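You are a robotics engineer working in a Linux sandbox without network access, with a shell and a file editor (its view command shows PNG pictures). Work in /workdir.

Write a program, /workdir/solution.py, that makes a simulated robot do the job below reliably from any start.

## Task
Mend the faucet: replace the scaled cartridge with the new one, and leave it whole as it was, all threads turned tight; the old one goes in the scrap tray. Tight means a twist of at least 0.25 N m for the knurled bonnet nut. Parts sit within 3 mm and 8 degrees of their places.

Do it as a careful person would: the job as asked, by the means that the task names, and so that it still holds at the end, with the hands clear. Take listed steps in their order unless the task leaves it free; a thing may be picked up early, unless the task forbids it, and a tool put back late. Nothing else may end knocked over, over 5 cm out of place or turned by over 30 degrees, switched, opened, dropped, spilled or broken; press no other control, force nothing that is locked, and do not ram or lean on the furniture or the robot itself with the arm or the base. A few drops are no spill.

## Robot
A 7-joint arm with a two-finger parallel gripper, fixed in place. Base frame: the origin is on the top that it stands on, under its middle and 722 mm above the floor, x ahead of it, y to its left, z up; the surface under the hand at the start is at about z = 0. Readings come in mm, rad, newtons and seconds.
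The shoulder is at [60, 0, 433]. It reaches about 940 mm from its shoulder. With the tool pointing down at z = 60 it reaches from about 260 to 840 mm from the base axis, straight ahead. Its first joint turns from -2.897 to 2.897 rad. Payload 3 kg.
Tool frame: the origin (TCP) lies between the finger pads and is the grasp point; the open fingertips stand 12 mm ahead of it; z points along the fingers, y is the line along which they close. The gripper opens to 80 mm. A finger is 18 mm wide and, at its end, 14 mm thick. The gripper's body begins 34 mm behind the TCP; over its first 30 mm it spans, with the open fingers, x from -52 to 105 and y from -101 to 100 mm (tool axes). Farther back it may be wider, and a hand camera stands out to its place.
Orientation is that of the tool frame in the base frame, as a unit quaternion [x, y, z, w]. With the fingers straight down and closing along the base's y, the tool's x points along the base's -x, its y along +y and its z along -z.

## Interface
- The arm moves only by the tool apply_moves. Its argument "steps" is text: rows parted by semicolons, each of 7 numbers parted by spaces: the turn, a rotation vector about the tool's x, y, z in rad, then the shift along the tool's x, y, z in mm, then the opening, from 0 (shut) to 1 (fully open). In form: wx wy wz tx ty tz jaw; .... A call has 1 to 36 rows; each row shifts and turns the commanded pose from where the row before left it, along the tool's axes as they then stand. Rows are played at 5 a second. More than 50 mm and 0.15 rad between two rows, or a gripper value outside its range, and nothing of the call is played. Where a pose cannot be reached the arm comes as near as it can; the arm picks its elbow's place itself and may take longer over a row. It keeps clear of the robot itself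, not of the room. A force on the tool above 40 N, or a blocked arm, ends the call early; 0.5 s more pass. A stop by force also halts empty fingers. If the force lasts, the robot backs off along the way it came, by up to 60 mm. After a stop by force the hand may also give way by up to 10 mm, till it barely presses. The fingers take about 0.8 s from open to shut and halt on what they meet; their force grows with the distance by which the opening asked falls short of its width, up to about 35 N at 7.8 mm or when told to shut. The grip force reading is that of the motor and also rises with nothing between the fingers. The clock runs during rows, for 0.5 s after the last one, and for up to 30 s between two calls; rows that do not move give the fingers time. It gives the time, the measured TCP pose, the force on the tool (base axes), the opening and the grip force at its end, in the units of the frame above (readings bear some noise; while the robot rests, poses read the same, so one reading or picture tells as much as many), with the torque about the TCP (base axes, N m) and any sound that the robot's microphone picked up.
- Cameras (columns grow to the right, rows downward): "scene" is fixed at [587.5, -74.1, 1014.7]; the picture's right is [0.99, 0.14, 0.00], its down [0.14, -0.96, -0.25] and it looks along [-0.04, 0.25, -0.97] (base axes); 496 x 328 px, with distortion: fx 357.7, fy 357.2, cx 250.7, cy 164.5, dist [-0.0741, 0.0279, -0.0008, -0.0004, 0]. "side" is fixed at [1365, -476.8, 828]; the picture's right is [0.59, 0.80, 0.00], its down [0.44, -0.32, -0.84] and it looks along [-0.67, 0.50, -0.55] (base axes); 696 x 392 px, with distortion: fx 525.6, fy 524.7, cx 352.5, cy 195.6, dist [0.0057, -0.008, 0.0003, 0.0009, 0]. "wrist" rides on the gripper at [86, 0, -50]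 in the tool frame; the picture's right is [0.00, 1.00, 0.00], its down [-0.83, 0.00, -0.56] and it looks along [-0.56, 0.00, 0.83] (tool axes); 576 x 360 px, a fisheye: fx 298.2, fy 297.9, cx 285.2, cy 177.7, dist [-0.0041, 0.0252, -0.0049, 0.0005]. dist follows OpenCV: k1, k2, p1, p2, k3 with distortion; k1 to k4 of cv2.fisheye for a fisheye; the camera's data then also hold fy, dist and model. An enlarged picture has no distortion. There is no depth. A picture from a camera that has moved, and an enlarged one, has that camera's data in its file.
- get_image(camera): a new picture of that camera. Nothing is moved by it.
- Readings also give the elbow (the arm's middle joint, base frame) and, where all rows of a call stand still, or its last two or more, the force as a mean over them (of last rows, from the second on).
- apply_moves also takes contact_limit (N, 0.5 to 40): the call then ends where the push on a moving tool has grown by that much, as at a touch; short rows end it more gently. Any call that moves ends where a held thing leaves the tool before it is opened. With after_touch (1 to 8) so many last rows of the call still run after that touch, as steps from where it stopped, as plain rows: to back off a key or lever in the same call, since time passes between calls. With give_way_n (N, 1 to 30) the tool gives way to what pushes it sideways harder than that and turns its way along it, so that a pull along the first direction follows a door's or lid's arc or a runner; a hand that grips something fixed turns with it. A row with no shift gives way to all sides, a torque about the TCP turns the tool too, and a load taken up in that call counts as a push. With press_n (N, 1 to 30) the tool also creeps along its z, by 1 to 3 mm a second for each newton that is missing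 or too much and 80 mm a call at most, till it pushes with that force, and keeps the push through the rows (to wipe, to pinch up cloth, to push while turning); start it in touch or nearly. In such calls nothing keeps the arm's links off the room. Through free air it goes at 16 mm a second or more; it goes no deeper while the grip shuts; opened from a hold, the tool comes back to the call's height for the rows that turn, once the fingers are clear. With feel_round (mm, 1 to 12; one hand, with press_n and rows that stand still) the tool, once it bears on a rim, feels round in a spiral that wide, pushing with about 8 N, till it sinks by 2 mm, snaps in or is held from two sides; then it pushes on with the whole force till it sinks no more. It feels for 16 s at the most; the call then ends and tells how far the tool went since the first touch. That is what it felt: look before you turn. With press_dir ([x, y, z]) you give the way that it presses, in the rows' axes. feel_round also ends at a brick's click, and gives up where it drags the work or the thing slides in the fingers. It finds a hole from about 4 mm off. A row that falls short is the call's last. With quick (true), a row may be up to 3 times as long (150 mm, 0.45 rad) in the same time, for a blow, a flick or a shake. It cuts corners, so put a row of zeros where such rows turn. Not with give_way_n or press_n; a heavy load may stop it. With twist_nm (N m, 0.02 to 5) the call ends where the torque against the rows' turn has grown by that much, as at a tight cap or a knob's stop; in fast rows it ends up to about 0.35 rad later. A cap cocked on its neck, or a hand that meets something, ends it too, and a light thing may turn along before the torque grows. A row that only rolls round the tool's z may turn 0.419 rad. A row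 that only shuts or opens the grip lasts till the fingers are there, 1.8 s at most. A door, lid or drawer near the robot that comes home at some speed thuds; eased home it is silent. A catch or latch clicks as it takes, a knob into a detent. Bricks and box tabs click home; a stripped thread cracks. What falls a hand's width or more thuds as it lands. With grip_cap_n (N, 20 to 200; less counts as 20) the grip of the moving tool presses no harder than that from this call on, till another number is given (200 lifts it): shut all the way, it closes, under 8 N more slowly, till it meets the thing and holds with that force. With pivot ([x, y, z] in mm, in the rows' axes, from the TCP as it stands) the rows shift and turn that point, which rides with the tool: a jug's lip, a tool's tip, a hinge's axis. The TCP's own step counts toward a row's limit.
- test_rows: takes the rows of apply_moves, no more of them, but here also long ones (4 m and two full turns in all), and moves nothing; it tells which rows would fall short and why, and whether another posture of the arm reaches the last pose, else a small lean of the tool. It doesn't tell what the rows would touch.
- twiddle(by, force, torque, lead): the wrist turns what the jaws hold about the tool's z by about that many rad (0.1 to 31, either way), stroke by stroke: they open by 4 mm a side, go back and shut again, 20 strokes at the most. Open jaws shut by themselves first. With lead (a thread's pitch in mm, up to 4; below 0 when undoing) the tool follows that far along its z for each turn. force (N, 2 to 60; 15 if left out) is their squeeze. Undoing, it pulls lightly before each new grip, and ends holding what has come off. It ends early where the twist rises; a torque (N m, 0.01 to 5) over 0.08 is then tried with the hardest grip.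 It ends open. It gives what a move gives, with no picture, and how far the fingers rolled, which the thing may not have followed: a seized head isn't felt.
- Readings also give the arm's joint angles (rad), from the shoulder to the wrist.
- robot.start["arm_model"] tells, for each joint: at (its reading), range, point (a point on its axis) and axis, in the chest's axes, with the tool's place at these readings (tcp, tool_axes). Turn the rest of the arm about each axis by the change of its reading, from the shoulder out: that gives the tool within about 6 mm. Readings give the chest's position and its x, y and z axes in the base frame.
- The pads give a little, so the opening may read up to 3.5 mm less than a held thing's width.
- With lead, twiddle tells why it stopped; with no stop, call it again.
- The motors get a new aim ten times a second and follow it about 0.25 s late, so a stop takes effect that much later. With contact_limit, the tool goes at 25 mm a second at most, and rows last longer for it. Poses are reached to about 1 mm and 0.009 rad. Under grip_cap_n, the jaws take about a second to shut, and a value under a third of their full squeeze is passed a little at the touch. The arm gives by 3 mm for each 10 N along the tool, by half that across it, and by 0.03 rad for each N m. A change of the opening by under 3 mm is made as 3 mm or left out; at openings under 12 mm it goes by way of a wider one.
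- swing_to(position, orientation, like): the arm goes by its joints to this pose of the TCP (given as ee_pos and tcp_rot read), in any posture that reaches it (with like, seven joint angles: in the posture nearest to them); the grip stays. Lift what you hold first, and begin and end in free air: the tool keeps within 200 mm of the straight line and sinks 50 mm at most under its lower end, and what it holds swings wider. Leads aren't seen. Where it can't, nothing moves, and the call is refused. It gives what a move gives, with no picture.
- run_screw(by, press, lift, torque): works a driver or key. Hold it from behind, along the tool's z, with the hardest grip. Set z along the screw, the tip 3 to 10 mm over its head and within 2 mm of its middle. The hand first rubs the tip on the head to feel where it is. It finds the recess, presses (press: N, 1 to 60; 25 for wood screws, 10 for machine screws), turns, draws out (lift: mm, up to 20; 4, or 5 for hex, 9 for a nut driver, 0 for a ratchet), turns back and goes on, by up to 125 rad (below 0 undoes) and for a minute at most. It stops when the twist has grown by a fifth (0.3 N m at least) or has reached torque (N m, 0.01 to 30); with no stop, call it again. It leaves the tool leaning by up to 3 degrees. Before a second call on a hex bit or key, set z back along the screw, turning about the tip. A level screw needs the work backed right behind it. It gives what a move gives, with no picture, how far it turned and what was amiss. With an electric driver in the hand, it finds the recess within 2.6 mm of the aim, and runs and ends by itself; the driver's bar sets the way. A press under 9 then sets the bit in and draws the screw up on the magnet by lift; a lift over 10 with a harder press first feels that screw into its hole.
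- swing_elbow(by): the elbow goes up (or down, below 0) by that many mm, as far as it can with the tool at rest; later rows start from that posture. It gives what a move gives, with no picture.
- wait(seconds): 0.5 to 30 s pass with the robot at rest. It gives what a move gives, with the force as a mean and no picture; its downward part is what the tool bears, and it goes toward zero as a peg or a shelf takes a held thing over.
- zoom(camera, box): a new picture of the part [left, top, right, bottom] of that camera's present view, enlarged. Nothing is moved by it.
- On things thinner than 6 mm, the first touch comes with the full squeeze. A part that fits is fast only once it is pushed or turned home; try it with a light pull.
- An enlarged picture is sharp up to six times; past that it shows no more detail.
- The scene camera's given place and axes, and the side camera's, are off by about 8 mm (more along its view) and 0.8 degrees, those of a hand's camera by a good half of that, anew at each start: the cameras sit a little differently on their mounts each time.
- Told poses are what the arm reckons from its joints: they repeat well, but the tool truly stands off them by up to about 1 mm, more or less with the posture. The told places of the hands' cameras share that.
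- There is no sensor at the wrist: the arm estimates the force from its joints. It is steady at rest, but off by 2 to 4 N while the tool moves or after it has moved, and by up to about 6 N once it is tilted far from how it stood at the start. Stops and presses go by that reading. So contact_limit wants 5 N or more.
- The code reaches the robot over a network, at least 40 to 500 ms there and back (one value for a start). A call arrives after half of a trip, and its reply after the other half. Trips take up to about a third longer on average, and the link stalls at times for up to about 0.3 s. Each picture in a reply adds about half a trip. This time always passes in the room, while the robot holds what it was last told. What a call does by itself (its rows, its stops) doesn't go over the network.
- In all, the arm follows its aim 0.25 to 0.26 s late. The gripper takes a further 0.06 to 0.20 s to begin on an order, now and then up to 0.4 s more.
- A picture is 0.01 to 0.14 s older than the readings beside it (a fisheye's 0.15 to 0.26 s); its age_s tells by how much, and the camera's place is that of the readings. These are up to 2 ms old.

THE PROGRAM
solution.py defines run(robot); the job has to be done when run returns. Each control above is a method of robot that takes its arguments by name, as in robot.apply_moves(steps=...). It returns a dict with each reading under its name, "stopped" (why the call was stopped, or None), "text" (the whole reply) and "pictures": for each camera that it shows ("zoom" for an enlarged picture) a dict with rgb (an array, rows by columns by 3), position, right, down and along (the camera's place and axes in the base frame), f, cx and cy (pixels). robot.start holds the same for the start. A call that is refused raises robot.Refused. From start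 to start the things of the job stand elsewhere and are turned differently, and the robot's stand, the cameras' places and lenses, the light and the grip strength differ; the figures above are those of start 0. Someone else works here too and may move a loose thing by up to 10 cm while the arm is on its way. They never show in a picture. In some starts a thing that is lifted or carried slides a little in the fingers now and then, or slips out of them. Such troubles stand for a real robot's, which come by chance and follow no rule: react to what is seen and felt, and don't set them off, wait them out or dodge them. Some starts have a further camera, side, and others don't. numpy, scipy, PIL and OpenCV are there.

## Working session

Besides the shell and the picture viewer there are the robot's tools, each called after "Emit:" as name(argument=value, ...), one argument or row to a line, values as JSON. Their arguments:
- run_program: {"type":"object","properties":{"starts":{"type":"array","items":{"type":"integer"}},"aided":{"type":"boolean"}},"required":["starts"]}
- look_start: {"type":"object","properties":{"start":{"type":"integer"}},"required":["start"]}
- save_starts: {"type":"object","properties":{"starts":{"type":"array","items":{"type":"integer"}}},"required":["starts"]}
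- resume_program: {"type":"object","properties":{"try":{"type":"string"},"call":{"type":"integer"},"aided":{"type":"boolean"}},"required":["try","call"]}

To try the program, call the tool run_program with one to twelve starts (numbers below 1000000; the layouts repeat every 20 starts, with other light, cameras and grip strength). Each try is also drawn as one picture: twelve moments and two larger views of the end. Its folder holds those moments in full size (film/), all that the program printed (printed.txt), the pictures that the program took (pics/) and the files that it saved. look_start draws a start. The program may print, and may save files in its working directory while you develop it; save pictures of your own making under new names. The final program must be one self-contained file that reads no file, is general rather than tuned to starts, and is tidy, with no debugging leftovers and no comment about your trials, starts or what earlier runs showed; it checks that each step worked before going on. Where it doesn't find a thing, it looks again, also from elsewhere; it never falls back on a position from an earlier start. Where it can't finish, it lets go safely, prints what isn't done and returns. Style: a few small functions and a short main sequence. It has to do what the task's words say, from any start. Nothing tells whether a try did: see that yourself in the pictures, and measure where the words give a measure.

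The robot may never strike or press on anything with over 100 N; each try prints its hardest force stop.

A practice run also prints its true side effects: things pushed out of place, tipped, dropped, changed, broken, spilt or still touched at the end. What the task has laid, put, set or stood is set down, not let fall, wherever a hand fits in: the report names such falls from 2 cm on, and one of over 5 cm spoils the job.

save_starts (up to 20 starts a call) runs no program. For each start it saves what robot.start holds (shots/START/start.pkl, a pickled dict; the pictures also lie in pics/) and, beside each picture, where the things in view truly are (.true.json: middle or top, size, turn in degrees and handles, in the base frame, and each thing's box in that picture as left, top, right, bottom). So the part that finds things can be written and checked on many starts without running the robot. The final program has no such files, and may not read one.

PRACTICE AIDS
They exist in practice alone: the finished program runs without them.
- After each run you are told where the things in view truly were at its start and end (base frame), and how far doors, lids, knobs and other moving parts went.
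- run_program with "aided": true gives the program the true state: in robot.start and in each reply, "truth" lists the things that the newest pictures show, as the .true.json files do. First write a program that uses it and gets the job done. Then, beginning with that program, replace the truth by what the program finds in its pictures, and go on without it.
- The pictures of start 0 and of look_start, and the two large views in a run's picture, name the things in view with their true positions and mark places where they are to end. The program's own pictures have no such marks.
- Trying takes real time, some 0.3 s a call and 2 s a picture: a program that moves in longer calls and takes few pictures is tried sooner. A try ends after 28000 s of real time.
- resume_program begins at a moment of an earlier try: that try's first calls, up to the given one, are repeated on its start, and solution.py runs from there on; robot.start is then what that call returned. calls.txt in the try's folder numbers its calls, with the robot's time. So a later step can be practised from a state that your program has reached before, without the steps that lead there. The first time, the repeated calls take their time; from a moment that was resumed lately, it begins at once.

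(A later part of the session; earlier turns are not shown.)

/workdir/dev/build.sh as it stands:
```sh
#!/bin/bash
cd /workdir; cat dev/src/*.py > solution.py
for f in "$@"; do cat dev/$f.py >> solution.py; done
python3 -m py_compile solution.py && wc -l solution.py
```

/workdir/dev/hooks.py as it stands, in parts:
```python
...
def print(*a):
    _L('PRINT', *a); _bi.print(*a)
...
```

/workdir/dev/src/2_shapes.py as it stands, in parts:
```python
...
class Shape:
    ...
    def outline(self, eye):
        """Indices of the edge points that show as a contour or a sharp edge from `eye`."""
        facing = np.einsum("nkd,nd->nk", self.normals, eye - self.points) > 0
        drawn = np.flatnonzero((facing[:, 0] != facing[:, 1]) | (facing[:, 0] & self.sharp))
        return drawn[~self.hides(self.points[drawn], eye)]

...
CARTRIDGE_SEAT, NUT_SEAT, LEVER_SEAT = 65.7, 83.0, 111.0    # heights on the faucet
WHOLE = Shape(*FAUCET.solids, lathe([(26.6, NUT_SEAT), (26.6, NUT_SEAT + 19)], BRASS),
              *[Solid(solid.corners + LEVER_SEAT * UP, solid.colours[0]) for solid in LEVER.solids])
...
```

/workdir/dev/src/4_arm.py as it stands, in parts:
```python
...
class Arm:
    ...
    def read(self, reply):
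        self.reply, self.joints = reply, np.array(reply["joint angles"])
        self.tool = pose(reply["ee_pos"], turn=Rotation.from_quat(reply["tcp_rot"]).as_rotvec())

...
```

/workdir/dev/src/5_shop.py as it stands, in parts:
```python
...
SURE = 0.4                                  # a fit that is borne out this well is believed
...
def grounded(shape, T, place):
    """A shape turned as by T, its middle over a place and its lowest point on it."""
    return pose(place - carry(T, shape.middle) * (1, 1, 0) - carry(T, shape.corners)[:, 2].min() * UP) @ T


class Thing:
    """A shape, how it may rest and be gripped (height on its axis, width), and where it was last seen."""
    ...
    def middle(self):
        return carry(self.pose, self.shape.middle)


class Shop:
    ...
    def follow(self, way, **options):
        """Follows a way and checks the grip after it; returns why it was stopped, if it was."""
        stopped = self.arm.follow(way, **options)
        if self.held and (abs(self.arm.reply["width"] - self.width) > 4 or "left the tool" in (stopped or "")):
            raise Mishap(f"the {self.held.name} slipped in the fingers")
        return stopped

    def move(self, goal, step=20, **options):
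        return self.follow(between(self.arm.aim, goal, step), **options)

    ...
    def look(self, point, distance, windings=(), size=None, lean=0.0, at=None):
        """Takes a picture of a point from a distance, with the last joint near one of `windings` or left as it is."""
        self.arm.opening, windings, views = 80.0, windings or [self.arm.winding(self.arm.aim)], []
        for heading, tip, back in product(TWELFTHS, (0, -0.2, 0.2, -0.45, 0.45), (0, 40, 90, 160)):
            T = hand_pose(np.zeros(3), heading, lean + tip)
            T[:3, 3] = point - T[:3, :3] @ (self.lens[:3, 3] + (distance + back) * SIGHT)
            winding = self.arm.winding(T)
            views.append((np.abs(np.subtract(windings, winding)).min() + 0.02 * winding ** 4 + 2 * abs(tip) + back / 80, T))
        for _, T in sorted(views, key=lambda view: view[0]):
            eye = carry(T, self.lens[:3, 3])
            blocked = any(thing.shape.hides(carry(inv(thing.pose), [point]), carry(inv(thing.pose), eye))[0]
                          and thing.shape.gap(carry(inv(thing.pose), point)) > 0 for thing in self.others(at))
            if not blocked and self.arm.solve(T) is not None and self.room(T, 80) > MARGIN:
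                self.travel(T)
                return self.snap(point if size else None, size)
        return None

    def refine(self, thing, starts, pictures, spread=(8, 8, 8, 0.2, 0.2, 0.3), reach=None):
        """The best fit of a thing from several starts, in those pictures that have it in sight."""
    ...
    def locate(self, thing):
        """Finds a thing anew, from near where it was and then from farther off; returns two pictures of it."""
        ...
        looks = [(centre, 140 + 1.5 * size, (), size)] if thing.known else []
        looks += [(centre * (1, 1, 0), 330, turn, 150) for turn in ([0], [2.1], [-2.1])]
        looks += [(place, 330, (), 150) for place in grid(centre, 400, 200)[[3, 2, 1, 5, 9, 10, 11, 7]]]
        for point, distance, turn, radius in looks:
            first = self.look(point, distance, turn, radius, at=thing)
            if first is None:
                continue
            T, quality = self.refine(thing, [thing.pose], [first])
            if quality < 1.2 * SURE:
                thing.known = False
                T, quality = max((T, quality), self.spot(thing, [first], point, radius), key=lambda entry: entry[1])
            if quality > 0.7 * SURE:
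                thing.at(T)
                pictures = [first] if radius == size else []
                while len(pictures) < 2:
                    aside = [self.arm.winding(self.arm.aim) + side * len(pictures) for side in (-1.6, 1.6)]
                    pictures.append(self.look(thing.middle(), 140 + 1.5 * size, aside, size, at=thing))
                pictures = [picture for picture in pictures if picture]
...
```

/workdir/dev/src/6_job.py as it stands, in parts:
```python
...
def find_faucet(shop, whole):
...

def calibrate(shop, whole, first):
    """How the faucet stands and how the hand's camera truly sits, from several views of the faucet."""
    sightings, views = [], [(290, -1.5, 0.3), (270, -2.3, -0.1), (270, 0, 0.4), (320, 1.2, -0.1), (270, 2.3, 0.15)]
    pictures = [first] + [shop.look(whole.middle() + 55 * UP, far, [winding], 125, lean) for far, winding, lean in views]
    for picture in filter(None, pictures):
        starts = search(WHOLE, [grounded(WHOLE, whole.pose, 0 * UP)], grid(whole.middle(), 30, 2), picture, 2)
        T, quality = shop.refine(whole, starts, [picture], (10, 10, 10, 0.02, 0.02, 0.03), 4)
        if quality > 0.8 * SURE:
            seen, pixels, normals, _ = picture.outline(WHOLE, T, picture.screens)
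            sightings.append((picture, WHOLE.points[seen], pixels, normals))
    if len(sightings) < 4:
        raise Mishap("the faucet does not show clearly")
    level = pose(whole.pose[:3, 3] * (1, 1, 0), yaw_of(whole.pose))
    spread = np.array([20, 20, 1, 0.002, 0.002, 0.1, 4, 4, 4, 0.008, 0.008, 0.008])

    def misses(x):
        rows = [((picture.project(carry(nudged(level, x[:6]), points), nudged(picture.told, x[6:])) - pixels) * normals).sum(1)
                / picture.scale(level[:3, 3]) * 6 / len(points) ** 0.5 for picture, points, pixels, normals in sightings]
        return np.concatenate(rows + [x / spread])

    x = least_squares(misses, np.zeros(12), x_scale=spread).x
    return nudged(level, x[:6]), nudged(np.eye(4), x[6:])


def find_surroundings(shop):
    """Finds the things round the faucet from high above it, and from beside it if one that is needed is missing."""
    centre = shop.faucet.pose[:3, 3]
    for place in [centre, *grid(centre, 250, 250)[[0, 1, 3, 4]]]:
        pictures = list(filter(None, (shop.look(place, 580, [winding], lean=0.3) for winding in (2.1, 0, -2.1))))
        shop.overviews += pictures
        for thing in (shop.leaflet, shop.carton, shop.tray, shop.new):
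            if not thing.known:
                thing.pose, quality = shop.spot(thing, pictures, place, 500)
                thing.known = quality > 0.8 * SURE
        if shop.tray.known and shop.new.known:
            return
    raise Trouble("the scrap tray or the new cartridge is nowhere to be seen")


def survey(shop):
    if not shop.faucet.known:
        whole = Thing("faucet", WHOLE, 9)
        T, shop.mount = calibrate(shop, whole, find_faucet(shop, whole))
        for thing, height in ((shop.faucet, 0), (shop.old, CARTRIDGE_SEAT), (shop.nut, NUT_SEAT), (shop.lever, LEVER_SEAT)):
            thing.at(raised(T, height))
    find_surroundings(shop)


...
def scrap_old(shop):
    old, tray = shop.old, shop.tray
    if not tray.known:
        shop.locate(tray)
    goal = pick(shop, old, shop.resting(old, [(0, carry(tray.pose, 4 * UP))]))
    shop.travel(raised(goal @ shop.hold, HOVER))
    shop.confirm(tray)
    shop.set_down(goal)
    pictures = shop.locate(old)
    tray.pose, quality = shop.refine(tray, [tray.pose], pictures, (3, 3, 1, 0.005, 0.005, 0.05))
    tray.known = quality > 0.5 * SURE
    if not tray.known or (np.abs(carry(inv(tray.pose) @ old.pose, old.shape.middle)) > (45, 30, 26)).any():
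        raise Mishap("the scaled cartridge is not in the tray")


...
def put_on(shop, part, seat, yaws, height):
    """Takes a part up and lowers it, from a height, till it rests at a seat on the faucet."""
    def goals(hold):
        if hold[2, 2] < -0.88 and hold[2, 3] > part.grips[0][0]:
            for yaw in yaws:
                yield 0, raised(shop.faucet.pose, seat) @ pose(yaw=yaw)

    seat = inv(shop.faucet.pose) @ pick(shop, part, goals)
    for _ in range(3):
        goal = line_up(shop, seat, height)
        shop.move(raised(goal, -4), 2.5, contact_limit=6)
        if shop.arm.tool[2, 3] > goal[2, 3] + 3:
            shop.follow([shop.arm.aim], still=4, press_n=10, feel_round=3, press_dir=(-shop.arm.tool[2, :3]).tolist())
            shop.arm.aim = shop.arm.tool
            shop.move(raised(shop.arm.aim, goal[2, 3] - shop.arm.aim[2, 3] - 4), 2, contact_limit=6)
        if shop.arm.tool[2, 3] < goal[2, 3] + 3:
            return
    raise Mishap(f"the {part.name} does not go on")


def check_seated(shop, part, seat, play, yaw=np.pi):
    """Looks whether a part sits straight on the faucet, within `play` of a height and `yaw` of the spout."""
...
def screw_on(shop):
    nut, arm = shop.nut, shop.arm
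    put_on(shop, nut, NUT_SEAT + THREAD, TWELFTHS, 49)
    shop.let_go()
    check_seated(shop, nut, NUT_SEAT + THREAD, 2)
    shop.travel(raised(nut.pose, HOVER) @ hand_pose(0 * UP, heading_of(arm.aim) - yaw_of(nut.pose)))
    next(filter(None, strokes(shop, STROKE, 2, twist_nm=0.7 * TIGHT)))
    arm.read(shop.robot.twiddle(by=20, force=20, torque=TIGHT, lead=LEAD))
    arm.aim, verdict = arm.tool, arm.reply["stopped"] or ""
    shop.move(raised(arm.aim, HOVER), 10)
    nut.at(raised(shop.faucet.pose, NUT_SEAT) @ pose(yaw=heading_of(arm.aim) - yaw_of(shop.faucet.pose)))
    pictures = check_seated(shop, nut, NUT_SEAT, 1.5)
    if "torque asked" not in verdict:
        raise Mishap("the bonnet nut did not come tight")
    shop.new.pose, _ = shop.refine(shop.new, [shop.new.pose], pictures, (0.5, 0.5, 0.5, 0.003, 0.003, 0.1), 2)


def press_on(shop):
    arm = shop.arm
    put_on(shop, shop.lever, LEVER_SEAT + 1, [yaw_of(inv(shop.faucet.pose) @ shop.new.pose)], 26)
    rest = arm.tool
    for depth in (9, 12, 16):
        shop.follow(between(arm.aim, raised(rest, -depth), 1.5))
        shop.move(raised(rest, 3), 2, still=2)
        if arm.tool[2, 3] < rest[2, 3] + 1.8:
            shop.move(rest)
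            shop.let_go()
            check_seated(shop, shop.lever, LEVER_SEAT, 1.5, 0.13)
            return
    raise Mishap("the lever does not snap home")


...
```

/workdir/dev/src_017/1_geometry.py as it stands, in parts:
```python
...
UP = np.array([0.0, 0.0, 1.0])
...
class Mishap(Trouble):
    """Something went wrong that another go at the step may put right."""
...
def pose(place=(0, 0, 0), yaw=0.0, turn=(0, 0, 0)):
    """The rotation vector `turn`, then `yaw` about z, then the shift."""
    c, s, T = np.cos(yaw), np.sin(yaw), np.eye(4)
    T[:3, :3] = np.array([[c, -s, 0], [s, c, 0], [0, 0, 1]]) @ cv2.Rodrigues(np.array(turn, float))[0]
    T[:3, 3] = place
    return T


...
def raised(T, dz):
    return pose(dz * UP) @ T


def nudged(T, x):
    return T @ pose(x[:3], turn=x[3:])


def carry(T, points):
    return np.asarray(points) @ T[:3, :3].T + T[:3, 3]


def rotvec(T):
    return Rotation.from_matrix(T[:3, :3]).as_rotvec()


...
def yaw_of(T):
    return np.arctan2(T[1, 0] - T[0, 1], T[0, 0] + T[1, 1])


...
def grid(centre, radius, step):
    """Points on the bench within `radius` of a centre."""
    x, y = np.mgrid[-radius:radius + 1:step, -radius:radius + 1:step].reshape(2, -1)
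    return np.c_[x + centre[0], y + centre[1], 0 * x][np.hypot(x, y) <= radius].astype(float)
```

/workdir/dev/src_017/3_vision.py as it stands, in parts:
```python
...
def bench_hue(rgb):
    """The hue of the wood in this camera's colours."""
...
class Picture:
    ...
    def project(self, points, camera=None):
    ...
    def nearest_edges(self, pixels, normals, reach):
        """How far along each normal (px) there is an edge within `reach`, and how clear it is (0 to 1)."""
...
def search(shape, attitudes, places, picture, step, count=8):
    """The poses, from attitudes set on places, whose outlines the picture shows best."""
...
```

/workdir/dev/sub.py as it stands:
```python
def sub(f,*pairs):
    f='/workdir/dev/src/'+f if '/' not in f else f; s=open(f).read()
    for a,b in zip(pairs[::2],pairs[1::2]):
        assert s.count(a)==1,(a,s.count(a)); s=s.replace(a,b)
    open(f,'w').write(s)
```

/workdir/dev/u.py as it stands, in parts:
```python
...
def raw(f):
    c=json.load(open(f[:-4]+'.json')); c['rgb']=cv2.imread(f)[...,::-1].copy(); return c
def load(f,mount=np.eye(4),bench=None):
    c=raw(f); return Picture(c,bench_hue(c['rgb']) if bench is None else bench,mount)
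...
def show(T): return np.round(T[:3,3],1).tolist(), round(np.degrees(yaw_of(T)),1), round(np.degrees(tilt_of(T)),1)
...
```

View /workdir/runs/018_start0/film.png

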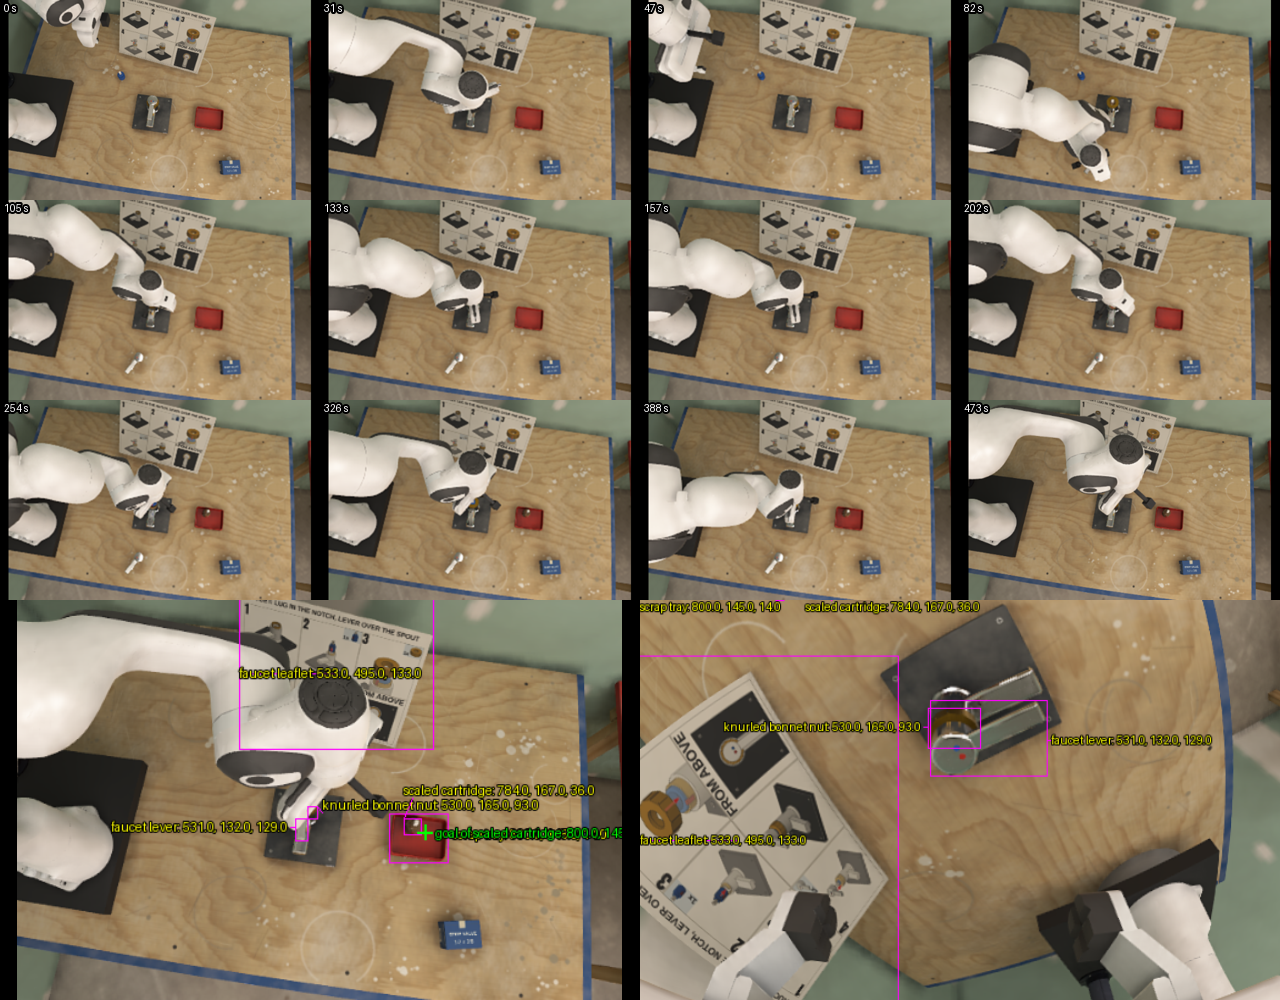

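```bash
cd /workdir; grep "refine" runs/018_start0/log.txt | cut -c1-115 | sed -n '1,14p'; grep "tray" runs/018_start0/log.txt | cut -c1-115;  grep "refine lever\|refine new" runs/018_start0/log.txt | cut -c1-115
```

```text
   0.0 c0 refine faucet n8 p1 [515.0, 150.3, -4.5] y0.5 t0.5 q0.75 (0.5s)
  12.6 c2 refine faucet n8 p1 [531.9, 158.2, -3.0] y0.0 t0.6 q0.52 (0.5s)
  31.4 c13 refine faucet n1 p1 [531.7, 158.1, -2.7] y0.0 t0.7 q0.52 (0.1s)
  31.4 c13 refine faucet n1 p1 [534.1, 165.2, -0.6] y-1.0 t0.5 q0.52 (0.1s)
  31.4 c13 refine faucet n1 p1 [533.1, 167.0, -1.6] y-0.3 t1.0 q0.53 (0.1s)
  31.4 c13 refine faucet n1 p1 [531.6, 159.8, -1.1] y-0.0 t0.8 q0.70 (0.0s)
  31.4 c13 refine faucet n1 p1 [527.6, 161.1, -3.2] y0.0 t1.1 q0.59 (0.1s)
  31.4 c13 refine faucet n1 p1 [526.7, 165.1, -0.4] y-0.0 t0.8 q0.66 (0.1s)
  31.4 c13 refine leaflet n0 p0 [0.0, 0.0, 0.0] y0.0 t0.0 q0.00 (0.0s)
  31.4 c13 refine carton n0 p0 [0.0, 0.0, 0.0] y0.0 t0.0 q0.00 (0.0s)
  31.4 c13 refine scrap tray n0 p0 [0.0, 0.0, 0.0] y0.0 t0.0 q0.00 (0.0s)
  31.4 c13 refine new cartridge n0 p0 [0.0, 0.0, 0.0] y0.0 t0.0 q0.00 (0.0s)
  47.4 c22 refine leaflet n24 p3 [530.0, 498.7, -3.4] y-8.4 t0.4 q0.70 (1.1s)
  47.4 c22 refine carton n24 p3 [82.7, -219.9, -0.2] y166.0 t0.0 q0.09 (0.8s)
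  31.4 c13 refine scrap tray n0 p0 [0.0, 0.0, 0.0] y0.0 t0.0 q0.00 (0.0s)
  31.4 c13 spot scrap tray (0.0s)
  47.4 c22 refine scrap tray n16 p3 [783.5, 166.0, -0.4] y93.6 t0.1 q0.47 (0.6s)
  47.4 c22 spot scrap tray (0.9s)
 208.7 c96 refine scrap tray n1 p1 [783.2, 166.0, -0.4] y93.1 t0.1 q0.38 (0.0s)
 221.9 c105 refine scrap tray n1 p2 [785.0, 160.4, -0.1] y91.0 t0.1 q0.45 (0.0s)
  31.4 c13 refine new cartridge n0 p0 [0.0, 0.0, 0.0] y0.0 t0.0 q0.00 (0.0s)
  47.4 c22 refine new cartridge n24 p3 [349.0, 301.6, -2.3] y148.6 t2.2 q0.50 (2.1s)
  62.6 c24 refine lever n1 p1 [530.8, 164.1, 109.6] y0.5 t1.7 q0.73 (0.0s)
  66.0 c26 refine lever n5 p2 [530.6, 163.2, 109.8] y1.0 t2.3 q0.63 (0.2s)
  66.0 c26 refine lever n1 p2 [530.2, 163.3, 109.8] y0.9 t2.1 q0.65 (0.0s)
  66.0 c26 refine lever n1 p2 [530.5, 164.4, 109.2] y0.9 t0.0 q0.62 (0.0s)
  70.8 c29 refine lever n1 p1 [530.5, 164.0, 109.2] y0.9 t0.0 q0.65 (0.0s)
 227.6 c107 refine new cartridge n1 p1 [350.3, 298.4, -1.2] y145.3 t0.1 q0.74 (0.0s)
 231.0 c109 refine new cartridge n5 p2 [350.4, 298.5, -1.5] y144.5 t0.1 q0.71 (0.3s)
 231.0 c109 refine new cartridge n12 p2 [350.4, 298.5, -1.6] y-125.7 t0.1 q0.73 (0.6s)
 231.0 c109 refine new cartridge n1 p2 [350.4, 298.5, -1.6] y-125.5 t0.0 q0.72 (0.1s)
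 237.7 c113 refine new cartridge n1 p1 [350.2, 298.2, -1.6] y-125.7 t0.0 q0.70 (0.0s)
 251.8 c122 refine new cartridge n3 p1 [530.6, 163.7, 99.6] y-1.6 t0.3 q0.73 (0.1s)
 281.8 c132 refine new cartridge n1 p1 [531.3, 162.8, 67.0] y2.8 t0.5 q0.77 (0.0s)
 285.1 c134 refine new cartridge n5 p2 [529.9, 163.2, 64.6] y3.0 t0.2 q0.68 (0.2s)
 285.1 c134 refine new cartridge n12 p2 [529.9, 163.2, 64.6] y3.1 t0.2 q0.68 (0.6s)
 285.1 c134 refine new cartridge n1 p2 [529.8, 163.4, 64.6] y2.8 t0.0 q0.68 (0.1s)
 410.3 c189 refine new cartridge n1 p2 [530.3, 163.8, 64.5] y1.6 t0.1 q0.53 (0.0s)
 414.0 c191 refine lever n1 p1 [500.9, -77.4, 1.1] y-30.0 t0.7 q0.62 (0.0s)
 417.4 c193 refine lever n5 p2 [500.6, -76.4, -2.3] y-30.1 t1.1 q0.58 (0.3s)
 417.4 c193 refine lever n1 p2 [500.6, -76.4, -2.3] y-30.1 t1.1 q0.58 (0.0s)
 417.4 c193 refine lever n1 p2 [500.4, -76.2, -2.3] y-30.3 t0.0 q0.58 (0.1s)
 422.7 c197 refine lever n1 p1 [501.0, -76.6, -2.2] y-30.0 t0.0 q0.61 (0.0s)
 435.7 c205 refine lever n3 p1 [531.2, 164.1, 137.9] y1.4 t0.3 q0.61 (0.1s)
 468.0 c220 refine lever n1 p1 [530.5, 164.9, 106.0] y2.5 t2.2 q0.69 (0.0s)
 471.4 c222 refine lever n5 p2 [530.4, 163.4, 110.2] y2.3 t1.3 q0.66 (0.2s)
 471.4 c222 refine lever n1 p2 [530.4, 163.4, 110.2] y2.3 t1.3 q0.66 (0.0s)
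 471.4 c222 refine lever n1 p2 [530.4, 163.9, 109.6] y2.5 t0.0 q0.61 (0.1s)
```

```bash
cd /workdir/dev; cat > e.py <<'E'
exec(open('sub.py').read())
s=open('src/6_job.py').read()
a=s.index('def calibrate('); b=s.index('def find_surroundings(')
s=s[:a]+'''def calibrate(shop, whole, pictures):
    """How the faucet stands and how the hand's camera truly sits, from several pictures of the faucet."""
    fits = []
    for picture in pictures:
        starts = search(WHOLE, [grounded(WHOLE, whole.pose, 0 * UP)], grid(whole.middle(), 30, 2), picture, 2)
        T, quality = shop.refine(whole, starts, [picture], (10, 10, 10, 0.02, 0.02, 0.03), 4)
        fits += [(picture, T)] * int(quality > 0.8 * SURE)
    if len(fits) < 4:
        raise Mishap("the faucet does not show clearly")
    level, x = pose(whole.pose[:3, 3] * (1, 1, 0), yaw_of(whole.pose)), np.zeros(12)
    spread = np.array([20, 20, 1, 0.002, 0.002, 0.1, 4, 4, 4, 0.008, 0.008, 0.008])

    def sighting(picture, T):
        seen, pixels, normals, _ = picture.outline(WHOLE, T, picture.screens)
        scale = picture.scale(T[:3, 3])
        miss, clear = picture.nearest_edges(pixels, normals, 2 * scale)
        return picture, WHOLE.points[seen], pixels + miss[:, None] * normals, normals / scale, clear * 6 / len(seen) ** 0.5

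    def misses(x, sightings):
        rows = [x / spread]
        for picture, points, edges, normals, weights in sightings:
            miss = ((picture.project(carry(nudged(level, x[:6]), points), nudged(picture.told, x[6:])) - edges) * normals).sum(1)
            rows.append(weights * miss / (1 + (miss / 0.7) ** 2) ** 0.25)
        return np.concatenate(rows)

    for _ in range(4):
        x = least_squares(misses, x, x_scale=spread, args=([sighting(*entry) for entry in fits],)).x
        fits = [(picture, picture.pose @ inv(nudged(picture.told, x[6:])) @ nudged(level, x[:6])) for picture, _ in fits]
    return nudged(level, x[:6]), nudged(np.eye(4), x[6:])


'''+s[b:]
s=s.replace('''        T, shop.mount = calibrate(shop, whole, find_faucet(shop, whole))
''','''        pictures = [find_faucet(shop, whole)]
        for far, winding, lean in ((290, -1.5, 0.3), (270, -2.3, -0.1), (270, 0, 0.4), (320, 1.2, -0.1), (270, 2.3, 0.15)):
            pictures.append(shop.look(whole.middle() + 55 * UP, far, [winding], 125, lean))
        T, shop.mount = calibrate(shop, whole, filter(None, pictures))
''')
s=s.replace('''    arm.aim, verdict = arm.tool, arm.reply["stopped"] or ""
''','''    arm.aim, arm.opening, verdict = arm.tool, 70, arm.reply["stopped"] or ""
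    arm.follow([arm.aim], still=2)
''')
s=s.replace('''        shop.move(raised(goal, -4), 2.5, contact_limit=6)
''','''        shop.move(raised(goal, -5), 2.5, contact_limit=10)
''').replace("check_seated(shop, shop.lever, LEVER_SEAT, 1.5, 0.13)","check_seated(shop, shop.lever, LEVER_SEAT, 2.5, 0.13)")
s=s.replace('''    if not tray.known:
        shop.locate(tray)
    goal''','''    shop.locate(tray)
    goal''')
open('src/6_job.py','w').write(s)
sub('5_shop.py',"carry(inv(thing.pose), point)) > 0 for","carry(inv(thing.pose), point)) > 3 for",
"            if quality < 1.2 * SURE:\n","            if quality < 0.65:\n")
E
python3 e.py; cat > t.py <<'E'
exec(open('u.py').read())
class S(Shop):
    def __init__(s): s.things=[]; s.held=None
for run in ('017','018'):
    R=f'/workdir/runs/{run}_start0/pics/'
    bench=bench_hue(raw(R+'000_wrist.png')['rgb'])
    fs=sorted(glob.glob(R+'*zoom.png'),key=lambda f:int(os.path.basename(f).split('_')[0]))[:6]
    P=[load(f,np.eye(4),bench) for f in fs]
    for drop in (None,1,3,5):
        w=Thing('f',WHOLE,9); w.pose=pose((531.5,159,-3),0)
        t=time.time(); T,M=calibrate(S(),w,[p for i,p in enumerate(P) if i!=drop])
        print(run,drop,show(T),M[:3,3].round(2),np.degrees(rotvec(M)).round(2),round(time.time()-t,1))
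E
python3 t.py
```

```text
017 None ([530.5, 163.9, -0.3], np.float64(-0.1), np.float64(0.0)) [ 1.49 -0.67 -0.69] [-0.62  0.21  0.16] 1.3
017 1 ([530.5, 163.9, -0.3], np.float64(-0.1), np.float64(0.0)) [ 1.57 -0.84 -0.63] [-0.65  0.2   0.16] 1.1
017 3 ([530.3, 164.0, 0.0], np.float64(-0.0), np.float64(0.0)) [ 1.04 -0.42 -1.03] [-0.61  0.29  0.08] 1.0
017 5 ([530.5, 163.9, -0.3], np.float64(-0.1), np.float64(0.0)) [ 1.9  -0.55 -0.71] [-0.59  0.15  0.11] 1.0
018 None ([530.4, 164.0, -0.1], np.float64(0.1), np.float64(0.0)) [ 0.71 -0.7  -0.61] [-0.65  0.4  -0.06] 1.2
018 1 ([530.5, 164.0, 0.1], np.float64(0.1), np.float64(0.0)) [ 0.74 -0.82 -0.84] [-0.71  0.4  -0.05] 1.0
018 3 ([530.4, 164.0, -0.3], np.float64(0.2), np.float64(0.0)) [ 0.49 -0.86 -0.62] [-0.66  0.44 -0.11] 1.0
018 5 ([530.3, 163.9, -0.2], np.float64(0.1), np.float64(0.0)) [ 1.04 -0.55 -0.6 ] [-0.62  0.36 -0.08] 1.1
```

```bash
cd /workdir/dev; ./build.sh hooks
```

```text
1105 solution.py
```

Emit:
run_program(
  starts=[41,42,43,44,45,46],
)

```text
start 41: the program ran to its end; ended at 481 s after 233 calls; force stops 0; side effects: none; picture: runs/019_start41/film.png
truly, at the start (base frame, mm): new cartridge middle [271.0, 245.0, 32.0], turned -102.0 degrees; knurled bonnet nut middle [235.0, 530.0, 93.0], turned 90.0 degrees; faucet lever middle [268.0, 530.0, 129.0], turned 90.0 degrees; scrap tray top [255.0, 800.0, 4.0], turned 90.0 degrees
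truly, at the end (base frame, mm): new cartridge middle [237.0, 530.0, 98.0], turned 91.0 degrees; knurled bonnet nut middle [235.0, 530.0, 93.0], turned 133.0 degrees; faucet lever middle [268.0, 529.0, 129.0], turned 89.0 degrees; scaled cartridge middle [255.0, 800.0, 36.0], turned 89.0 degrees; scrap tray top [255.0, 800.0, 4.0], turned 90.0 degrees; faucet leaflet middle [-3.0, 470.0, 133.0], turned 110.0 degrees
Mishap: the new cartridge has been moved.
The faucet is mended.

start 42: the program ran to its end; ended at 586 s after 276 calls; force stops 0; side effects: none; picture: runs/019_start42/film.png
truly, at the start (base frame, mm): new cartridge middle [168.0, 541.0, 32.0], turned 116.0 degrees; knurled bonnet nut middle [258.0, 491.0, 93.0], turned 45.0 degrees; faucet lever middle [281.0, 468.0, 129.0], turned 45.0 degrees; scrap tray top [463.0, 668.0, 4.0], turned 45.0 degrees; scrap tray middle [463.0, 668.0, 14.0], turned 45.0 degrees
truly, at the end (base frame, mm): new cartridge middle [259.0, 490.0, 98.0], turned 45.0 degrees; knurled bonnet nut middle [258.0, 491.0, 93.0], turned 26.0 degrees; faucet lever middle [281.0, 468.0, 129.0], turned 44.0 degrees; scaled cartridge middle [464.0, 669.0, 36.0], turned 120.0 degrees; scrap tray top [463.0, 668.0, 4.0], turned 45.0 degrees; faucet leaflet middle [75.0, 724.0, 133.0], turned 33.0 degrees; scrap tray middle [463.0, 668.0, 14.0], turned 45.0 degrees
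Mishap: the scaled cartridge slipped in the fingers.
Mishap: the scaled cartridge slipped in the fingers.
Mishap: the lever slipped in the fingers.
The faucet is mended.

start 43: the program ran to its end; ended at 491 s after 223 calls; force stops 0; side effects: none; picture: runs/019_start43/film.png
truly, at the start (base frame, mm): new cartridge middle [736.0, 389.0, 32.0], turned -111.0 degrees; knurled bonnet nut middle [590.0, 216.0, 93.0], turned -135.0 degrees; faucet lever middle [567.0, 239.0, 129.0], turned -135.0 degrees; scrap tray top [385.0, 39.0, 4.0], turned -135.0 degrees
truly, at the end (base frame, mm): new cartridge middle [590.0, 216.0, 98.0], turned -136.0 degrees; knurled bonnet nut middle [590.0, 216.0, 93.0], turned -124.0 degrees; faucet lever middle [567.0, 238.0, 129.0], turned -134.0 degrees; scaled cartridge middle [385.0, 40.0, 36.0], turned -148.0 degrees; scrap tray top [385.0, 39.0, 4.0], turned -135.0 degrees; faucet leaflet middle [723.0, 75.0, 133.0], turned -133.0 degrees; scrap tray middle [385.0, 39.0, 14.0], turned -135.0 degrees
The faucet is mended.

start 44: the program ran to its end; ended at 522 s after 221 calls; force stops 0; side effects: none; picture: runs/019_start44/film.png
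truly, at the start (base frame, mm): new cartridge middle [212.0, 376.0, 32.0], turned 61.0 degrees; knurled bonnet nut middle [329.0, 421.0, 93.0], turned 45.0 degrees; faucet lever middle [352.0, 398.0, 129.0], turned 45.0 degrees; scrap tray top [534.0, 598.0, 4.0], turned 45.0 degrees; faucet leaflet middle [140.0, 570.0, 133.0], turned 49.0 degrees
truly, at the end (base frame, mm): new cartridge middle [330.0, 420.0, 98.0], turned 44.0 degrees; knurled bonnet nut middle [329.0, 421.0, 93.0], turned 58.0 degrees; faucet lever middle [351.0, 397.0, 129.0], turned 43.0 degrees; scaled cartridge middle [535.0, 596.0, 36.0], turned 28.0 degrees; scrap tray top [534.0, 598.0, 4.0], turned 45.0 degrees; faucet leaflet middle [140.0, 570.0, 133.0], turned 49.0 degrees; scrap tray middle [534.0, 598.0, 14.0], turned 45.0 degrees
Mishap: the lever has been moved.
The faucet is mended.

start 45: the program ran to its end; ended at 479 s after 211 calls; force stops 0; side effects: none; picture: runs/019_start45/film.png
truly, at the start (base frame, mm): new cartridge middle [583.0, -289.0, 32.0], turned 70.0 degrees; knurled bonnet nut middle [463.0, -202.0, 93.0], turned 135.0 degrees; faucet lever middle [486.0, -178.0, 129.0], turned 135.0 degrees; scrap tray top [286.0, 4.0, 4.0], turned 135.0 degrees; faucet leaflet middle [348.0, -481.0, 133.0], turned 132.0 degrees; scrap tray middle [286.0, 4.0, 14.0], turned 135.0 degrees
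truly, at the end (base frame, mm): new cartridge middle [464.0, -201.0, 98.0], turned 140.0 degrees; knurled bonnet nut middle [463.0, -202.0, 93.0], turned 145.0 degrees; faucet lever middle [484.0, -176.0, 129.0], turned 140.0 degrees; scaled cartridge middle [288.0, 3.0, 36.0], turned 149.0 degrees; scrap tray top [286.0, 4.0, 4.0], turned 135.0 degrees; scrap tray middle [286.0, 4.0, 14.0], turned 135.0 degrees; faucet leaflet middle [348.0, -481.0, 133.0], turned 132.0 degrees
The faucet is mended.

start 46: the program ran to its end; ended at 452 s after 214 calls; force stops 0; side effects: none; picture: runs/019_start46/film.png
truly, at the start (base frame, mm): new cartridge middle [397.0, 195.0, 32.0], turned 62.0 degrees; knurled bonnet nut middle [329.0, 421.0, 93.0], turned 45.0 degrees; faucet lever middle [352.0, 398.0, 129.0], turned 45.0 degrees; scrap tray top [534.0, 598.0, 4.0], turned 45.0 degrees
truly, at the end (base frame, mm): new cartridge middle [330.0, 420.0, 98.0], turned 44.0 degrees; knurled bonnet nut middle [329.0, 421.0, 93.0], turned 56.0 degrees; faucet lever middle [351.0, 396.0, 130.0], turned 41.0 degrees; scaled cartridge middle [536.0, 597.0, 36.0], turned 30.0 degrees; scrap tray top [534.0, 598.0, 4.0], turned 45.0 degrees; scrap tray middle [534.0, 598.0, 14.0], turned 45.0 degrees; faucet leaflet middle [81.0, 572.0, 133.0], turned 59.0 degrees
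The faucet is mended.
```

```bash
cd /workdir; cat > dev/lg.sh <<'E'
#!/bin/bash
# lg.sh run from to : log between sim times
awk -v a=$2 -v b=$3 '$1+0>=a && $1+0<=b' /workdir/runs/$1/log.txt | sed -e 's/stopped in row/STOP/; s/the force on the tool changed by as much as was asked.*\[/touch [/; s/; the commanded pose.*\[/ [/; s/ ([0-9.]*s)$//; s/, .press_dir.: \[[^]]*\]//' | cut -c1-${4:-200}
E
chmod +x dev/lg.sh; for s in 41 42 43 44 45 46; do echo == $s; grep -h "calibrate\|check_seated\|line_up\|heard\|twiddle\|feel_round\|end real" runs/019_start$s/log.txt | sed -e "s/{'press_n[^}]*}/FEEL/; s/elbow.*\] the/ the/; s/ ([0-9.]*s)$//" | cut -c1-170; done
```

```text
== 41
  32.2 c12 calibrate mount [1.09 3.14 9.92] [-0.27  0.26 -0.02] F [235.7, 529.9, 0.0] y90.3 t0.0
  77.1 c32   > {} [236.8, 530.4, 144.4] h-29 l0 w43.7 F [0.4, -0.7, -2.8] T [0.06, -0.03, -0.04]  ['heard: pop']
 279.9 c136 line_up hold [-0.5, 0.5, 44.6] h119 l1 goal [234.9, 529.5, 110.3] h-150 l1
 291.7 c143 check_seated new cartridge [ 0.35 65.79]
 318.6 c161 line_up hold [-0.7, -0.3, 15.6] h-30 l0 goal [235.1, 529.9, 103.6] h-60 l0
 331.4 c168 check_seated bonnet nut [ 0.26 88.08]
 401.9 c193 twiddle [235.1, 529.5, 105.0] w 66.2  the twist at the wrist rose to the torque asked for ['fingers rolled: 0.035', 'strokes: 2']
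 421.9 c199 check_seated bonnet nut [ 0.18 83.8 ]
 450.9 c218 line_up hold [-0.6, -0.1, 14.4] h-120 l0 goal [236.0, 529.5, 126.4] h-29 l0
 459.4 c220   > FEEL [234.5, 530.1, 126.4] h-30 l0 w44.0 F [0.4, 0.9, 1.0] T [0.08, 0.1, 0.08] stopped in row 4: it sank and bears again, or is held from two sides; the c
 467.7 c224   > {} [234.4, 530.1, 125.1] h-30 l0 w44.0 F [-4.9, -10.7, 26.5] T [-0.31, 0.42, 0.07]  ['heard: snap']
 479.5 c232 check_seated lever [  0.28 110.47]
 480.8 c233 end real 449s cpu 52s
== 42
  34.1 c12 calibrate mount [0.87 2.62 6.78] [-0.1   0.19  0.09] F [257.1, 491.7, 0.2] y44.9 t0.0
  83.6 c30   > {} [257.5, 491.8, 144.7] h-75 l0 w43.7 F [-0.5, -0.7, -2.6] T [0.11, 0.02, -0.08]  ['heard: pop']
 232.2 c95   > {} [324.5, 550.2, 118.2] h-81 l0 w0.0 F [-1.6, -1.4, -0.1] T [0.17, -0.24, -0.18] stopped in row 7: the held thing left the tool; the commanded pose is now
 348.8 c164 line_up hold [0.1, -1.0, 46.4] h180 l-0 goal [257.7, 491.1, 112.3] h-135 l-0
 362.1 c171 check_seated new cartridge [ 0.34 65.96]
 392.5 c189 line_up hold [0.0, 0.6, 15.8] h0 l-0 goal [257.8, 491.8, 104.0] h-75 l-0
 406.4 c196 check_seated bonnet nut [ 0.11 88.3 ]
 476.9 c220 twiddle [257.8, 491.7, 105.4] w 66.4  the twist at the wrist rose to the torque asked for ['fingers rolled: 0.017', 'strokes: 2']
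 498.2 c226 check_seated bonnet nut [ 0.21 83.41]
 559.9 c263 line_up hold [0.5, -0.4, 13.8] h-120 l-0 goal [257.4, 491.6, 126.0] h-76 l-0
 570.7 c267   > {} [257.6, 492.7, 125.1] h-76 l-0 w44.0 F [-5.7, -9.2, 26.3] T [-0.27, 0.07, -0.26]  ['heard: snap']
 584.1 c275 check_seated lever [  0.21 110.59]
 585.9 c276 end real 503s cpu 59s
== 43
  31.4 c13 calibrate mount [ 0.1   0.95 -0.9 ] [-0.15  0.31 -0.11] F [589.3, 214.9, -0.3] y-135.3 t0.0
  82.2 c32   > {} [590.0, 214.4, 142.4] h-75 l-0 w43.9 F [-0.8, 0.0, -2.7] T [-0.18, 0.11, -0.04]  ['heard: pop']
 284.0 c130 line_up hold [0.0, 0.3, 45.4] h-0 l-0 goal [589.7, 214.8, 110.8] h-135 l-0
 297.1 c137 check_seated new cartridge [ 0.15 65.84]
 328.8 c156 line_up hold [-0.0, 0.7, 15.6] h0 l-0 goal [590.0, 214.6, 103.3] h-105 l-0
 343.0 c163 check_seated bonnet nut [ 0.33 87.91]
 413.9 c187 twiddle [590.6, 216.5, 104.3] w 66.5  the twist at the wrist rose to the torque asked for ['fingers rolled: 0.035', 'strokes: 2']
 435.7 c194 check_seated bonnet nut [ 0.15 83.87]
 464.2 c210 line_up hold [-0.7, 0.0, 14.5] h61 l-0 goal [590.1, 215.6, 126.2] h-73 l-0
 475.3 c214   > {} [590.3, 215.2, 125.7] h-73 l-0 w43.9 F [-12.6, -7.5, 24.3] T [-0.1, 0.3, -0.04]  ['heard: snap']
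 489.2 c222 check_seated lever [6.00e-02 1.11e+02]
 490.9 c223 end real 445s cpu 47s
== 44
  36.4 c12 calibrate mount [-0.62 -2.64 -2.57] [ 0.19  0.04 -0.17] F [329.0, 422.1, 0.0] y45.2 t0.0
  90.1 c30   > {} [328.8, 422.5, 142.9] h-75 l-0 w44.0 F [0.6, -0.5, -1.8] T [0.03, 0.15, 0.01]  ['heard: pop']
 291.3 c120 line_up hold [-0.6, 1.0, 45.2] h-90 l0 goal [327.7, 422.1, 110.9] h-45 l0
 304.9 c127 check_seated new cartridge [ 0.55 66.15]
 338.6 c146 line_up hold [0.3, -0.2, 15.3] h-0 l0 goal [328.7, 421.5, 103.3] h-75 l0
 353.3 c153 check_seated bonnet nut [ 0.34 87.76]
 425.0 c177 twiddle [329.0, 419.7, 105.6] w 66.0  the twist at the wrist rose to the torque asked for ['fingers rolled: 0.017', 'strokes: 2']
 446.9 c183 check_seated bonnet nut [ 0.09 83.48]
 494.6 c208 line_up hold [-0.2, 0.0, 14.4] h-121 l0 goal [328.8, 422.0, 126.4] h-77 l0
 508.8 c213   > {} [328.4, 422.0, 125.5] h-77 l0 w44.0 F [4.9, 3.2, -11.7] T [-0.02, 0.26, 0.11]  ['heard: snap']
 520.1 c220 check_seated lever [  0.32 111.53]
 522.1 c221 end real 461s cpu 54s
== 45
  32.1 c14 calibrate mount [-2.32  0.71 10.21] [-0.14  0.19  0.36] F [463.9, -201.1, 0.6] y135.0 t0.0
  79.7 c31   > {} [464.6, -200.8, 142.0] h-165 l0 w44.1 F [0.7, 2.2, -2.7] T [-0.19, -0.03, -0.3]  ['heard: pop']
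 277.7 c130 line_up hold [-0.6, -0.5, 42.4] h90 l-0 goal [464.6, -201.1, 108.6] h-135 l-0
 289.7 c137 check_seated new cartridge [ 0.11 65.6 ]
 321.0 c158 line_up hold [-0.3, 1.1, 15.0] h-30 l-0 goal [464.7, -201.7, 103.6] h-165 l-0
 333.6 c165 check_seated bonnet nut [ 0.36 87.98]
 347.8 c173 twiddle [463.6, -201.7, 97.3] w 66.8  the twist at the wrist rose to the torque asked for ['fingers rolled: 16.825', 'strokes: 8']
 425.5 c179 check_seated bonnet nut [ 0.48 83.61]
 454.7 c198 line_up hold [-1.0, -0.6, 13.9] h60 l0 goal [464.9, -201.1, 126.5] h-159 l0
 464.9 c202   > {} [464.8, -201.3, 126.0] h-159 l-0 w43.8 F [-10.6, 5.5, 30.8] T [-0.15, 0.08, 0.1]  ['heard: snap']
 477.9 c210 check_seated lever [4.0000e-02 1.1016e+02]
 479.3 c211 end real 426s cpu 58s
== 46
  33.8 c12 calibrate mount [-0.45  4.86  1.26] [ 0.07 -0.14 -0.13] F [329.5, 421.1, -0.2] y44.9 t0.0
  81.2 c30   > {} [330.8, 421.4, 144.2] h-76 l0 w43.7 F [0.7, 1.8, -2.5] T [-0.05, -0.04, 0.19]  ['heard: pop']
 264.8 c121 line_up hold [-1.5, 0.3, 46.8] h-152 l-0 goal [328.5, 420.4, 112.3] h-107 l-0
 277.2 c128 check_seated new cartridge [ 0.48 66.11]
 306.4 c147 line_up hold [-0.1, -0.9, 16.4] h-0 l-0 goal [328.7, 420.9, 104.2] h-75 l-0
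 319.8 c154 check_seated bonnet nut [8.000e-02 8.796e+01]
 383.5 c178 twiddle [328.8, 419.9, 105.2] w 66.1  the twist at the wrist rose to the torque asked for ['fingers rolled: 0.017', 'strokes: 2']
 403.1 c184 check_seated bonnet nut [ 0.26 83.56]
 433.5 c203 line_up hold [-0.8, 0.8, 14.4] h-121 l1 goal [328.5, 420.9, 126.2] h-78 l1
 450.9 c213 check_seated lever [  0.31 112.37]
 452.3 c214 end real 423s cpu 50s
```

```bash
cd /workdir; dev/lg.sh 019_start46 430 453; tail -14 runs/019_start46/calls.txt; dev/lg.sh 019_start44 460 511;  dev/lg.sh 019_start45 333 360
```

```text
 430.1 c200 refine lever n3 p1 [330.1, 420.6, 138.3] y43.6 t0.8 q0.76
 430.1 c200 refine faucet n1 p1 [329.7, 420.9, -0.2] y44.9 t0.0 q0.68
 433.5 c203 line_up hold [-0.8, 0.8, 14.4] h-121 l1 goal [328.5, 420.9, 126.2] h-78 l1
 436.8 c204   > {'contact_limit': 10} [328.4, 421.6, 126.4] h-79 l1 w43.9 F [0.7, 1.5, 0.3] T [-0.02, 0.05, 0.21] STOP 13: touch []
 447.4 c210 travel [330.2, 370.8, 359.6] h-90 l0 q[0.9, -0.2, 0.0, 2.5, 0.0, 0.8, -0.6]
 447.4 c211 refine lever n1 p1 [330.1, 421.2, 112.1] y41.4 t1.2 q0.81
 450.9 c212 travel [380.2, 421.6, 359.2] h0 l0 q[0.9, 0.0, -0.0, 2.2, 0.0, 0.9, -2.2]
 450.9 c213 refine lever n5 p2 [329.8, 421.0, 112.1] y40.7 t0.8 q0.81
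 450.9 c213 refine lever n1 p2 [329.8, 421.0, 112.2] y40.7 t0.8 q0.81
 450.9 c213 refine lever n1 p2 [329.8, 420.8, 113.0] y40.9 t0.0 q0.72
 450.9 c213 check_seated lever [  0.31 112.37]
 450.9 c213 PRINT The faucet is mended.
 452.3 c214 end real 423s cpu 50s
201 431.4 s apply_moves
202 432.4 s apply_moves
203 433.5 s apply_moves
204 436.8 s apply_moves
205 438.8 s apply_moves
206 441.2 s apply_moves
207 442.0 s apply_moves
208 443.3 s apply_moves
209 444.9 s apply_moves
210 447.4 s apply_moves
211 447.5 s zoom
212 450.9 s apply_moves
213 451.0 s zoom
214 452.3 s apply_moves
 463.2 c190 travel [450.3, 191.3, 246.5] h-120 l0 q[0.7, 0.0, -0.3, 2.6, 0.0, 0.5, -0.6]
 463.2 c191 refine lever n1 p1 [477.8, 243.1, -1.6] y29.5 t1.9 q0.01
 463.2 c191 refine lever n8 p1 [416.3, 249.2, -3.0] y21.5 t0.9 q0.77
 463.2 c191 spot lever
 466.3 c192 travel [392.7, 206.4, 244.0] h-120 l0 q[0.8, -0.1, -0.2, 2.8, -0.0, 0.5, -0.5]
 470.3 c194 travel [459.5, 225.8, 244.0] h-30 l0 q[0.7, 0.1, -0.2, 2.5, 0.0, 0.5, -2.1]
 470.3 c195 refine lever n5 p2 [416.7, 248.2, -0.8] y22.0 t0.7 q0.72
 470.3 c195 refine lever n1 p2 [416.7, 248.3, -0.8] y22.1 t0.9 q0.71
 470.3 c195 refine lever n1 p2 [416.5, 248.1, -0.9] y21.9 t0.0 q0.71
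 474.7 c196 travel [416.5, 248.1, 54.1] h-98 l-0 q[0.8, 0.6, -0.1, 2.4, 0.6, 0.1, -1.3]
 477.2 c199 refine lever n1 p1 [416.3, 248.4, -0.9] y21.7 t0.0 q0.65
 481.7 c201   > {'contact_limit': 8} [416.5, 248.1, 14.3] h-98 l-0 w60.0 F [-0.2, 0.2, 1.1] T [-0.06, 0.12, 0.13]  []
 483.8 c202 take lever w44.0 hold [-0.1, -0.2, 15.0] h-120 l-0 hand [416.3, 248.1, 14.1] h-98 l0 goal [329.0, 422.1, 112.0] y43.8 t0.0
 490.2 c204 travel [329.0, 421.8, 153.1] h-76 l-0 q[1.3, 0.4, -0.3, 2.4, 0.3, 0.4, -1.1]
 492.7 c207 refine lever n3 p1 [328.5, 422.3, 138.4] y45.0 t0.1 q0.68
 492.7 c207 refine faucet n1 p1 [328.9, 422.1, 0.0] y45.2 t0.0 q0.62
 494.6 c208 line_up hold [-0.2, 0.0, 14.4] h-121 l0 goal [328.8, 422.0, 126.4] h-77 l0
 498.1 c209   > {'contact_limit': 10} [328.8, 422.1, 126.6] h-77 l0 w44.0 F [2.1, -0.1, 0.2] T [-0.05, 0.24, 0.14] STOP 13: touch []
 508.8 c213   > {} [328.4, 422.0, 125.5] h-77 l0 w44.0 F [4.9, 3.2, -11.7] T [-0.02, 0.26, 0.11]  ['heard: snap']
 333.6 c164 travel [463.8, -212.3, 247.5] h-90 l0 q[-0.6, 0.1, 0.1, 2.5, -0.0, 0.5, -2.0]
 333.6 c165 refine bonnet nut n5 p2 [463.7, -201.3, 88.6] y-135.4 t0.7 q0.87
 333.6 c165 refine bonnet nut n1 p2 [463.7, -201.3, 88.6] y-135.3 t0.7 q0.87
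 333.6 c165 refine bonnet nut n1 p2 [463.6, -201.3, 88.5] y-135.3 t0.0 q0.85
 333.6 c165 check_seated bonnet nut [ 0.36 87.98]
 336.1 c166 travel [463.6, -201.3, 128.5] h-90 l-0 q[-0.5, 0.4, 0.1, 2.5, -0.1, 0.2, -2.0]
 347.8 c172   > {'twist_nm': 0.35} [463.5, -201.6, 100.8] h-163 l-0 w52.1 F [-2.8, -4.0, 0.9] T [-0.33, -0.32, 0.14] STOP 14: the torque grew by the amount asked []
 347.8 c173 twiddle [463.6, -201.7, 97.3] w 66.8 elbow [263.0, -93.0, 670.9] [-0.4, 0.5, -0.0, 2.5, 0.1, 0.1, -0.7] the twist at the wrist rose to the torque asked for ['fingers rolled: 16.825', 'stro
```

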